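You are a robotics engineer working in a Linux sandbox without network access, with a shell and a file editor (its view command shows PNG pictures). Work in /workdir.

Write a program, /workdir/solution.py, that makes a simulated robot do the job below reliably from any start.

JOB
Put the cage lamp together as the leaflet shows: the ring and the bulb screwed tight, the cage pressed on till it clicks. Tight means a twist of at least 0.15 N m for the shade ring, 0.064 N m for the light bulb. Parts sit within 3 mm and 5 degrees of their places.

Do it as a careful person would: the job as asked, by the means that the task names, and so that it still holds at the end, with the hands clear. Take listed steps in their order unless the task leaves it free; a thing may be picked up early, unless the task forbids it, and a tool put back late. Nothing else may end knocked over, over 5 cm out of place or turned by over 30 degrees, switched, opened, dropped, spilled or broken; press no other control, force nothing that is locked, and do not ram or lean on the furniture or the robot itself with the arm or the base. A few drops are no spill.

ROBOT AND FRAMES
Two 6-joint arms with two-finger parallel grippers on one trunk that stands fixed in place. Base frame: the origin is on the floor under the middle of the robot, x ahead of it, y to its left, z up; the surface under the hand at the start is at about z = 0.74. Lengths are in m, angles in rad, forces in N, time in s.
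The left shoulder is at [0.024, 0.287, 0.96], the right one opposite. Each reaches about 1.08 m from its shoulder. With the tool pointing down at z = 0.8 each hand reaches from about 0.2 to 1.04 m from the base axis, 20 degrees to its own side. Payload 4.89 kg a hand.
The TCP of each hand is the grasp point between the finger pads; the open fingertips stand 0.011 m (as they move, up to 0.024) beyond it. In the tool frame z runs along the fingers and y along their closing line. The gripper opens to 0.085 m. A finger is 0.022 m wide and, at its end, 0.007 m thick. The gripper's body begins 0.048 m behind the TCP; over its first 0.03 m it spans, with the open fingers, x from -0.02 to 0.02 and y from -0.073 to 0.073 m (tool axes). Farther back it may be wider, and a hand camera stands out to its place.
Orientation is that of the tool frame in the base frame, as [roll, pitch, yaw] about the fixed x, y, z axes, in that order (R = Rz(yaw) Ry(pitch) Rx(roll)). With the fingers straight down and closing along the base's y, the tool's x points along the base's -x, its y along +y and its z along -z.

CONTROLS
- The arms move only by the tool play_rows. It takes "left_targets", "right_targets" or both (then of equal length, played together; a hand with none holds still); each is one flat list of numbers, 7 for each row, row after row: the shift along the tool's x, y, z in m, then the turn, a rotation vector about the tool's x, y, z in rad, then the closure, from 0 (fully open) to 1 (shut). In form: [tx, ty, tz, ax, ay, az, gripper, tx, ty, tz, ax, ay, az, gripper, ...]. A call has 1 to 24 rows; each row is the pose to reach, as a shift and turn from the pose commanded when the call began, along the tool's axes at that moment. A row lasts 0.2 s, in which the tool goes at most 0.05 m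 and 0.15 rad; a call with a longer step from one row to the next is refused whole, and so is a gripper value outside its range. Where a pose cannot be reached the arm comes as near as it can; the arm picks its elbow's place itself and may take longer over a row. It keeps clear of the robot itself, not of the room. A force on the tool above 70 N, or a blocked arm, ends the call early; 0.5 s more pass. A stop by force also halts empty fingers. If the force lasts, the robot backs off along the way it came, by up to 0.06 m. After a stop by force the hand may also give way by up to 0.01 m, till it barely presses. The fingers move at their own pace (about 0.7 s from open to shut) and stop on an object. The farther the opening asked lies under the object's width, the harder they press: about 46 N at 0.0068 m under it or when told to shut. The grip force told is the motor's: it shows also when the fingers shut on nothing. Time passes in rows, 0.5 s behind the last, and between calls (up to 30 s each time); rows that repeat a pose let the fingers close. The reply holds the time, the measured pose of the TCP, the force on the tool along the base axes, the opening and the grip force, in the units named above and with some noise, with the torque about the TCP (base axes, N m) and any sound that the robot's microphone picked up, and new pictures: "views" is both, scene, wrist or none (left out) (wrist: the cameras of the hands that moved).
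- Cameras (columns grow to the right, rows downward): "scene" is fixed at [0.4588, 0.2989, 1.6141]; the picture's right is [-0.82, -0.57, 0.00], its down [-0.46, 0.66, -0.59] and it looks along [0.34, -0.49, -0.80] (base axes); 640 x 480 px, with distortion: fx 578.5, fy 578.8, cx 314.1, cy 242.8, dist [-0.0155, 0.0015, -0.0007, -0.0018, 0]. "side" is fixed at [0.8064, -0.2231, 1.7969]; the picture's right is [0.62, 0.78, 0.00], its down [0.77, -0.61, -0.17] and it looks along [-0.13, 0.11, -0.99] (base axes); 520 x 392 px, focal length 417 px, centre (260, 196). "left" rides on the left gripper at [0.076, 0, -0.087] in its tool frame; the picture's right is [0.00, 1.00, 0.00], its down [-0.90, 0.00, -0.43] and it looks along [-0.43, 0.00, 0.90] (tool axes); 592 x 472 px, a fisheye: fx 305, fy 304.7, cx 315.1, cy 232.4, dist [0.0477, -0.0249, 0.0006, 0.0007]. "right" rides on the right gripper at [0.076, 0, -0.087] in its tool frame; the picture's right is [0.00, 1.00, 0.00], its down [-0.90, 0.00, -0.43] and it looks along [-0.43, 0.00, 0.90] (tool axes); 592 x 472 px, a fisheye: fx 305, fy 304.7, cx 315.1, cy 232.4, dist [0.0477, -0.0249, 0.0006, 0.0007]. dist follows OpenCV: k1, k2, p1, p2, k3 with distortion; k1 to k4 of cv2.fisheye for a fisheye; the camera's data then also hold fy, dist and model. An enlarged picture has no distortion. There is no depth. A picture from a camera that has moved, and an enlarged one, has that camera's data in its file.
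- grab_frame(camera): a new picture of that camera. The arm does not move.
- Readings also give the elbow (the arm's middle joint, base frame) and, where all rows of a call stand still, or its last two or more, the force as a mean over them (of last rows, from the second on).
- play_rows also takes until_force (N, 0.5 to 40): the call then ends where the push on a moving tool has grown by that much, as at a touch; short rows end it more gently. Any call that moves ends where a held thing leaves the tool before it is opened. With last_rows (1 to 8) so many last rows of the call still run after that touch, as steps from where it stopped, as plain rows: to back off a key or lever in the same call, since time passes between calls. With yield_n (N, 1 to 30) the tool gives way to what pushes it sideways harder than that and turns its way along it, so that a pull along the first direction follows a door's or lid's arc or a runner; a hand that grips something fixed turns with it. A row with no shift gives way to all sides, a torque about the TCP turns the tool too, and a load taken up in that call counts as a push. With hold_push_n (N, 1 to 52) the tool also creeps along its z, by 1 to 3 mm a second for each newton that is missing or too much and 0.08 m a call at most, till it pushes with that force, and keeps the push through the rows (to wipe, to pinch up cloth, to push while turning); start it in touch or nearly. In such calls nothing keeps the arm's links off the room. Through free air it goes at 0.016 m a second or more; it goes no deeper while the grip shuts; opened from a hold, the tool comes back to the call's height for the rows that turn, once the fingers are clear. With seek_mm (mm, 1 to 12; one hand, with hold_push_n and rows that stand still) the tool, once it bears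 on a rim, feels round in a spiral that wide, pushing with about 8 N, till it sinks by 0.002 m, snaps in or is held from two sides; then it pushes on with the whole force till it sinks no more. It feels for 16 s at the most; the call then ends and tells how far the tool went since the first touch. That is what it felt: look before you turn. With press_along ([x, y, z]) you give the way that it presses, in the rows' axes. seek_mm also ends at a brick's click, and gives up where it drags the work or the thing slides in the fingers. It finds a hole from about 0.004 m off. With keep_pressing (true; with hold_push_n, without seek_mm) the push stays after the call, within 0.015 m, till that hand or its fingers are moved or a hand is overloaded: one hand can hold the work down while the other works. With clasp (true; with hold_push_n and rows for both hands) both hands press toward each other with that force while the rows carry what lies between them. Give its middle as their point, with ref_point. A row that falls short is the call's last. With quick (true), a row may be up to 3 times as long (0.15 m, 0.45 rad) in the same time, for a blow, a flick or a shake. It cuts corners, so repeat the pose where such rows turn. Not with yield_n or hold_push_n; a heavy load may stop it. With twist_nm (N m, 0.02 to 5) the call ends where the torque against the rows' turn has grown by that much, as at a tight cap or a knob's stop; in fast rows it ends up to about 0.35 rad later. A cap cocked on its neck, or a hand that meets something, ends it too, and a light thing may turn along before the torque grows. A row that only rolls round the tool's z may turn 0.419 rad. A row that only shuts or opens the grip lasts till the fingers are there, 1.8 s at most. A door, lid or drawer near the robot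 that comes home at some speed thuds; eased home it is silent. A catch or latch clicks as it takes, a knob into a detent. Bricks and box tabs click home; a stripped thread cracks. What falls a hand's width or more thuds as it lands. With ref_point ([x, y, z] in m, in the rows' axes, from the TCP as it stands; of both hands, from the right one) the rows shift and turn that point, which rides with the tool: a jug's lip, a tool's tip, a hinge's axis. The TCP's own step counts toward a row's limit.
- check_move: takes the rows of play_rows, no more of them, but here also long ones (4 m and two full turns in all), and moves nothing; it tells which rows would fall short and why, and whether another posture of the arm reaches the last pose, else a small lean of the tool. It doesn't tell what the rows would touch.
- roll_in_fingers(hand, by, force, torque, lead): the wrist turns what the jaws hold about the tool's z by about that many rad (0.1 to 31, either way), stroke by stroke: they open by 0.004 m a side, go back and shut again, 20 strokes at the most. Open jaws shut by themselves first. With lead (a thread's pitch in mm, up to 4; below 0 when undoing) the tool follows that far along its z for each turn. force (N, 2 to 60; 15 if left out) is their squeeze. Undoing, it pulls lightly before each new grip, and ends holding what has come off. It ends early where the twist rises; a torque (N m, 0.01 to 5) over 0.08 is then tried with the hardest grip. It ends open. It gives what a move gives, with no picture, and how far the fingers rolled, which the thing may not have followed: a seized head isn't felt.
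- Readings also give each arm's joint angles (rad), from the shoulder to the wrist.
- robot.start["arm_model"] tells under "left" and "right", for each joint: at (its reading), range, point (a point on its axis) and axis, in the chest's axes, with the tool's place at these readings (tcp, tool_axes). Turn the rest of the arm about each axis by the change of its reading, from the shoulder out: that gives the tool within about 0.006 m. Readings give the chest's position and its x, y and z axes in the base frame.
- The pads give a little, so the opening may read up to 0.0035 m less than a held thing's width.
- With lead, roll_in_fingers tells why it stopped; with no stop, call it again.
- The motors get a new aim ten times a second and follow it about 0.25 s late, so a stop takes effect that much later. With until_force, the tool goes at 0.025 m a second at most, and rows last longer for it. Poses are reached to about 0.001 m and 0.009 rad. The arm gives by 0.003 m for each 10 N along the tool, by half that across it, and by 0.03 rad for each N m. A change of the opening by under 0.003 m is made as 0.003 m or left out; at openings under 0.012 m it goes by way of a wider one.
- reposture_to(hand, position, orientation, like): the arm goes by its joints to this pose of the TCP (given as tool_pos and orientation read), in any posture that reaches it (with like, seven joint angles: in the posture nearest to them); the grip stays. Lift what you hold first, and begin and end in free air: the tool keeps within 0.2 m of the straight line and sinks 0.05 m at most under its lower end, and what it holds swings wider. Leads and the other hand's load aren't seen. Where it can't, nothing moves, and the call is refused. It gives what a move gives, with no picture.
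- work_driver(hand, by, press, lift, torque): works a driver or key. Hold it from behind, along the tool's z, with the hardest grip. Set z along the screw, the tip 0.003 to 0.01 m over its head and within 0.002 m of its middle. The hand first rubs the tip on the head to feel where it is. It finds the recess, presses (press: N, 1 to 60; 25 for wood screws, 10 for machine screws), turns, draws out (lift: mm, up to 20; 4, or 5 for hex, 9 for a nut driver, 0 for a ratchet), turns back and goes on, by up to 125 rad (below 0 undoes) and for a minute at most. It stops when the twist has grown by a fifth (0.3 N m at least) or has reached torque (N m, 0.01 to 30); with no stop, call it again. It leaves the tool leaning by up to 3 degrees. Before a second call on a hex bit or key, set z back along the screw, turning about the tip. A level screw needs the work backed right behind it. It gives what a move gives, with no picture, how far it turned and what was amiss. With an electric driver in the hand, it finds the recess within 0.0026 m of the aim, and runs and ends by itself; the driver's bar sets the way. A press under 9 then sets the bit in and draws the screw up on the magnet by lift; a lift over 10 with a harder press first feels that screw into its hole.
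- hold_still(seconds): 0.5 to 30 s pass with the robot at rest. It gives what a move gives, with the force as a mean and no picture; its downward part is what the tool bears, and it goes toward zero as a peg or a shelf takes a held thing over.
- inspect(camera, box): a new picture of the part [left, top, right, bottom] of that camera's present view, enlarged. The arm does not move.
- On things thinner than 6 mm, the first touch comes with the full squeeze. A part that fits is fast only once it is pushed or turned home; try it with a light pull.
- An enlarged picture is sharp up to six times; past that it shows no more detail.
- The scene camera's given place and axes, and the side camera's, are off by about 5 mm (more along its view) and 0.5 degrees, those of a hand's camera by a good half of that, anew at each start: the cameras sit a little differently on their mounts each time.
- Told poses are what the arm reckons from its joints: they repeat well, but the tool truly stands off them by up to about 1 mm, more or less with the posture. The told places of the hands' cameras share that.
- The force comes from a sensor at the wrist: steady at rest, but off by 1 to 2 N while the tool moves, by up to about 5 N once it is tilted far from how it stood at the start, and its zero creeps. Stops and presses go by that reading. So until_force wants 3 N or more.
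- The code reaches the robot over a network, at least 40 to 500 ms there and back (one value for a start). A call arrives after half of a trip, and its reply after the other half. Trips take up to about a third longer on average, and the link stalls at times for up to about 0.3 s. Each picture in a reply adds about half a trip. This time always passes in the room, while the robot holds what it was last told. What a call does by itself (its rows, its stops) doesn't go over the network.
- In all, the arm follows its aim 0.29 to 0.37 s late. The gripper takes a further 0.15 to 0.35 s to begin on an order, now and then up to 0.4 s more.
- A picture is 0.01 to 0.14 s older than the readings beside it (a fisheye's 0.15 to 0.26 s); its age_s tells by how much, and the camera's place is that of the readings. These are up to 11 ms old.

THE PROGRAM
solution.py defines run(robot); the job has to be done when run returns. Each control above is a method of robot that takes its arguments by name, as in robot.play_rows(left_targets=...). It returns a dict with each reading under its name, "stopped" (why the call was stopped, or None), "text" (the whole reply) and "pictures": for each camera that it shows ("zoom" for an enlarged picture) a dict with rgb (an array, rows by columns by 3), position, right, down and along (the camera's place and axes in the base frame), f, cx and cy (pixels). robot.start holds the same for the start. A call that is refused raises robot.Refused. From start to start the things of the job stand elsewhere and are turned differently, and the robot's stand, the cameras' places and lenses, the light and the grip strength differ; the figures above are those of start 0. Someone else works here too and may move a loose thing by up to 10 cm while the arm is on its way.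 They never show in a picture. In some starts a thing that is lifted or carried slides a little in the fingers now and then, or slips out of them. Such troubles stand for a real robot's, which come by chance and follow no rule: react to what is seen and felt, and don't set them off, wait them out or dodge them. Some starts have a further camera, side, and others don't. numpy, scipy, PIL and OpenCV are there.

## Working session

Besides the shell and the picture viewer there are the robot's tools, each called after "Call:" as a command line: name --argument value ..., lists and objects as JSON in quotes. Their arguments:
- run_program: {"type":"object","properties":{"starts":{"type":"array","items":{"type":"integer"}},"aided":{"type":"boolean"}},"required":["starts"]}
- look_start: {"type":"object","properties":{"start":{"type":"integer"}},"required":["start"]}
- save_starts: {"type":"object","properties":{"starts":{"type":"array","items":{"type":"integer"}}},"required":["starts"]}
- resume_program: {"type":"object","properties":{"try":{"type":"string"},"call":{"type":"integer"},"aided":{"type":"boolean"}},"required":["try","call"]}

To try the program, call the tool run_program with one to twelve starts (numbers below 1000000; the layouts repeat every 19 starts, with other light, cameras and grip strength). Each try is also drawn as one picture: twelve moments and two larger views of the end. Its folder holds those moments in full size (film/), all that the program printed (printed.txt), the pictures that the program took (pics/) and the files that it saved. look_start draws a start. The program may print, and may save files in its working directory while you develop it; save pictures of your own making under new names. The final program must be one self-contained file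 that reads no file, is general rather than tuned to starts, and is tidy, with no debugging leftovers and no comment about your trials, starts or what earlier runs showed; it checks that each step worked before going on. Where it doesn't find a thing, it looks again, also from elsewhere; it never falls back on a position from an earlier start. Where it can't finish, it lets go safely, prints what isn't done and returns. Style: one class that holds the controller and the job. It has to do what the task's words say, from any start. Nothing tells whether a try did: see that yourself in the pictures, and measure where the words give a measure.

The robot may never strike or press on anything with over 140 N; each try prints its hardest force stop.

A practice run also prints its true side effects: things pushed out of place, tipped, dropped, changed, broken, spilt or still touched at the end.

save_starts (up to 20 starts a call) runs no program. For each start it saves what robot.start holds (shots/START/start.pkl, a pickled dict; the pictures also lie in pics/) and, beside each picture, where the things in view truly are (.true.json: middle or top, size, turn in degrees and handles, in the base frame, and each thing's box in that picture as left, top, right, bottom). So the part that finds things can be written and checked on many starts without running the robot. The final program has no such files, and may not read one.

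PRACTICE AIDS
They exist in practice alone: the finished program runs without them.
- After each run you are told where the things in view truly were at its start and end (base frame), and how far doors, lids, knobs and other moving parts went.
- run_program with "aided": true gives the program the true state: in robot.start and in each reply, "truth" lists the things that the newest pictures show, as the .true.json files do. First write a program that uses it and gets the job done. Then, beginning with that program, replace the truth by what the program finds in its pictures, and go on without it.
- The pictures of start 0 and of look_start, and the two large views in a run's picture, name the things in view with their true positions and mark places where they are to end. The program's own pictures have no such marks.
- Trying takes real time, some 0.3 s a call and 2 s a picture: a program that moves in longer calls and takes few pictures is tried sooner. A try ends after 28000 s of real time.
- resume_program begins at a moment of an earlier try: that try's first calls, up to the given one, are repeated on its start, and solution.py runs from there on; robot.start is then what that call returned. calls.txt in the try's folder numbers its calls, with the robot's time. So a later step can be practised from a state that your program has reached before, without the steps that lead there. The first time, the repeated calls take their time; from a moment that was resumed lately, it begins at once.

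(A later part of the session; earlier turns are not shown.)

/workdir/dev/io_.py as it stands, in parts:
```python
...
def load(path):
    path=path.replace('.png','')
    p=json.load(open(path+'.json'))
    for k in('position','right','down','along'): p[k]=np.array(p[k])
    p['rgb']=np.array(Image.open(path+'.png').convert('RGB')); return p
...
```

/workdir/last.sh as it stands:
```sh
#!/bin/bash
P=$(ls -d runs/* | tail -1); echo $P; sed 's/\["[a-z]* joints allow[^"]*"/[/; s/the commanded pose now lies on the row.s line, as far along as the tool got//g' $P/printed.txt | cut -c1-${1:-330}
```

```bash
cd /workdir && cat runs/009_start1/solution.py; cut -c1-420 runs/009_start1/printed.txt | sed 's/\["[a-z]* joints allow[^"]*"/[/' | tail -42 | head -24; python - <<'E'
import pickle
s=pickle.load(open('shots/0/start.pkl','rb')); print(s.keys())
E
```

```text
import sys,os
sys.path.insert(0,'/workdir/dev')
from lib import *
def run(robot):
    d=Dev(robot); C=d.C; tr=d.tr
    h='right'; tr('lamp base','light bulb'); b=C('lamp base')
    d.move(h,[b[0],b[1],0.862],down(0.8),hold=2); d.move(h,g=1,hold=2); d.brief(h,'grip')
    d.move(h,hold=5,hold_push_n=12); d.brief(h,'press')
    for k in range(22):
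        p,R=d.pose(h)
        d.move(h,R=R@rv([0,0,0.04]),hold=3,hold_push_n=12); d.brief(h,'turn')
        if k%4==3: tr('light bulb','lamp base')
    d.width(h,0.07); d.rel(h,[0,0,0.08]); tr('light bulb','lamp base')
   TRUE lamp base [0.719, -0.02, 0.781] 11.0 0
   TRUE light bulb [0.719, -0.02, 0.838] 171.0 0
grip t=366.2 right [0.7187, -0.0196, 0.8621] [3.138, -0.004, -2.341] F [-2.3, 0.8, 0.1] T [0.01, 0.05, -0.01] w 0.046 g 51.3 []
press t=368.1 right [0.7187, -0.0196, 0.8621] [3.138, -0.002, -2.342] F [-4.8, -0.6, 11.7] T [-0.02, 0.2, -0.01] w 0.046 g 50.9 []
turn t=369.7 right [0.7187, -0.0195, 0.8621] [3.138, -0.002, -2.381] F [-4.8, -0.1, 11.4] T [-0.08, 0.2, 0.08] w 0.046 g 50.5 []
turn t=371.2 right [0.7187, -0.0195, 0.8621] [3.138, -0.002, -2.415] F [-4.6, -0.2, 11.4] T [-0.07, 0.21, 0.1] w 0.046 g 50.3 []
turn t=372.8 right [0.7187, -0.0195, 0.862] [3.138, 0.0, -2.459] F [-4.8, -0.5, 13.2] T [-0.08, 0.28, 0.11] w 0.046 g 51.0 []
turn t=374.3 right [0.7187, -0.0194, 0.862] [3.138, 0.0, -2.503] F [-5.3, -0.4, 12.2] T [-0.06, 0.12, 0.13] w 0.046 g 50.6 []
   TRUE light bulb [0.719, -0.02, 0.838] 162.0 0
   TRUE lamp base [0.719, -0.02, 0.781] 11.0 0
turn t=376.0 right [0.7187, -0.0194, 0.862] [3.138, 0.0, -2.538] F [-4.5, 0.1, 11.2] T [-0.1, 0.26, 0.13] w 0.046 g 50.9 []
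turn t=377.6 right [0.7187, -0.0194, 0.862] [3.138, 0.002, -2.58] F [-4.6, 0.2, 11.5] T [-0.12, 0.22, 0.13] w 0.046 g 50.9 []
turn t=379.1 right [0.7187, -0.0193, 0.8619] [3.138, 0.002, -2.618] F [-5.0, 0.6, 12.0] T [-0.19, 0.18, 0.13] w 0.046 g 50.5 []
turn t=380.7 right [0.719, -0.0191, 0.862] [3.14, 0.007, -2.644] F [-1.4, 1.1, 13.0] T [-0.12, 0.12, 0.64] w 0.046 g 50.3 []
   TRUE light bulb [0.72, -0.02, 0.838] 154.0 0
   TRUE lamp base [0.72, -0.02, 0.781] 10.0 0
turn t=382.4 right [0.7192, -0.019, 0.8618] [3.141, 0.007, -2.679] F [-2.2, 0.6, 12.4] T [-0.15, -0.01, 0.67] w 0.0456 g 49.8 []
turn t=383.9 right [0.7193, -0.0189, 0.8615] [-3.142, 0.007, -2.731] F [-0.9, 0.5, 11.2] T [0.05, 0.11, 0.36] w 0.0451 g 47.9 []
turn t=385.5 right [0.7195, -0.0185, 0.8611] [-3.141, 0.009, -2.77] F [-0.4, 1.1, 11.0] T [-0.04, 0.15, 0.47] w 0.0449 g 46.1 []
turn t=387.0 right [0.7193, -0.0185, 0.861] [3.14, 0.002, -2.801] F [-1.6, 1.0, 12.7] T [-0.04, 0.06, 0.74] w 0.0444 g 45.7 []
   TRUE light bulb [0.72, -0.02, 0.838] 154.0 0
   TRUE lamp base [0.72, -0.02, 0.781] 10.0 0
turn t=388.7 right [0.7197, -0.0187, 0.8609] [3.141, 0.008, -2.838] F [-0.9, 1.0, 11.0] T [-0.09, 0.07, 0.78] w 0.0444 g 45.5 []
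turn t=390.3 right [0.7202, -0.0189, 0.861] [3.141, 0.003, -2.875] F [0.1, 0.4, 12.3] T [0.01, 0.06, 0.87] w 0.0444 g 45.8 []
dict_keys(['stopped', 'text', 'clock', 'left_tool_pos', 'left_orientation', 'left_contact_force', 'left_torque', 'left_width', 'left_grip_force', 'left_joint angles', 'left_elbow', 'right_tool_pos', 'right_orientation', 'right_contact_force', 'right_torque', 'right_width', 'right_grip_force', 'right_joint angles', 'right_elbow', 'chest position', 'chest axes', 'pictures', 'arm_model'])
```

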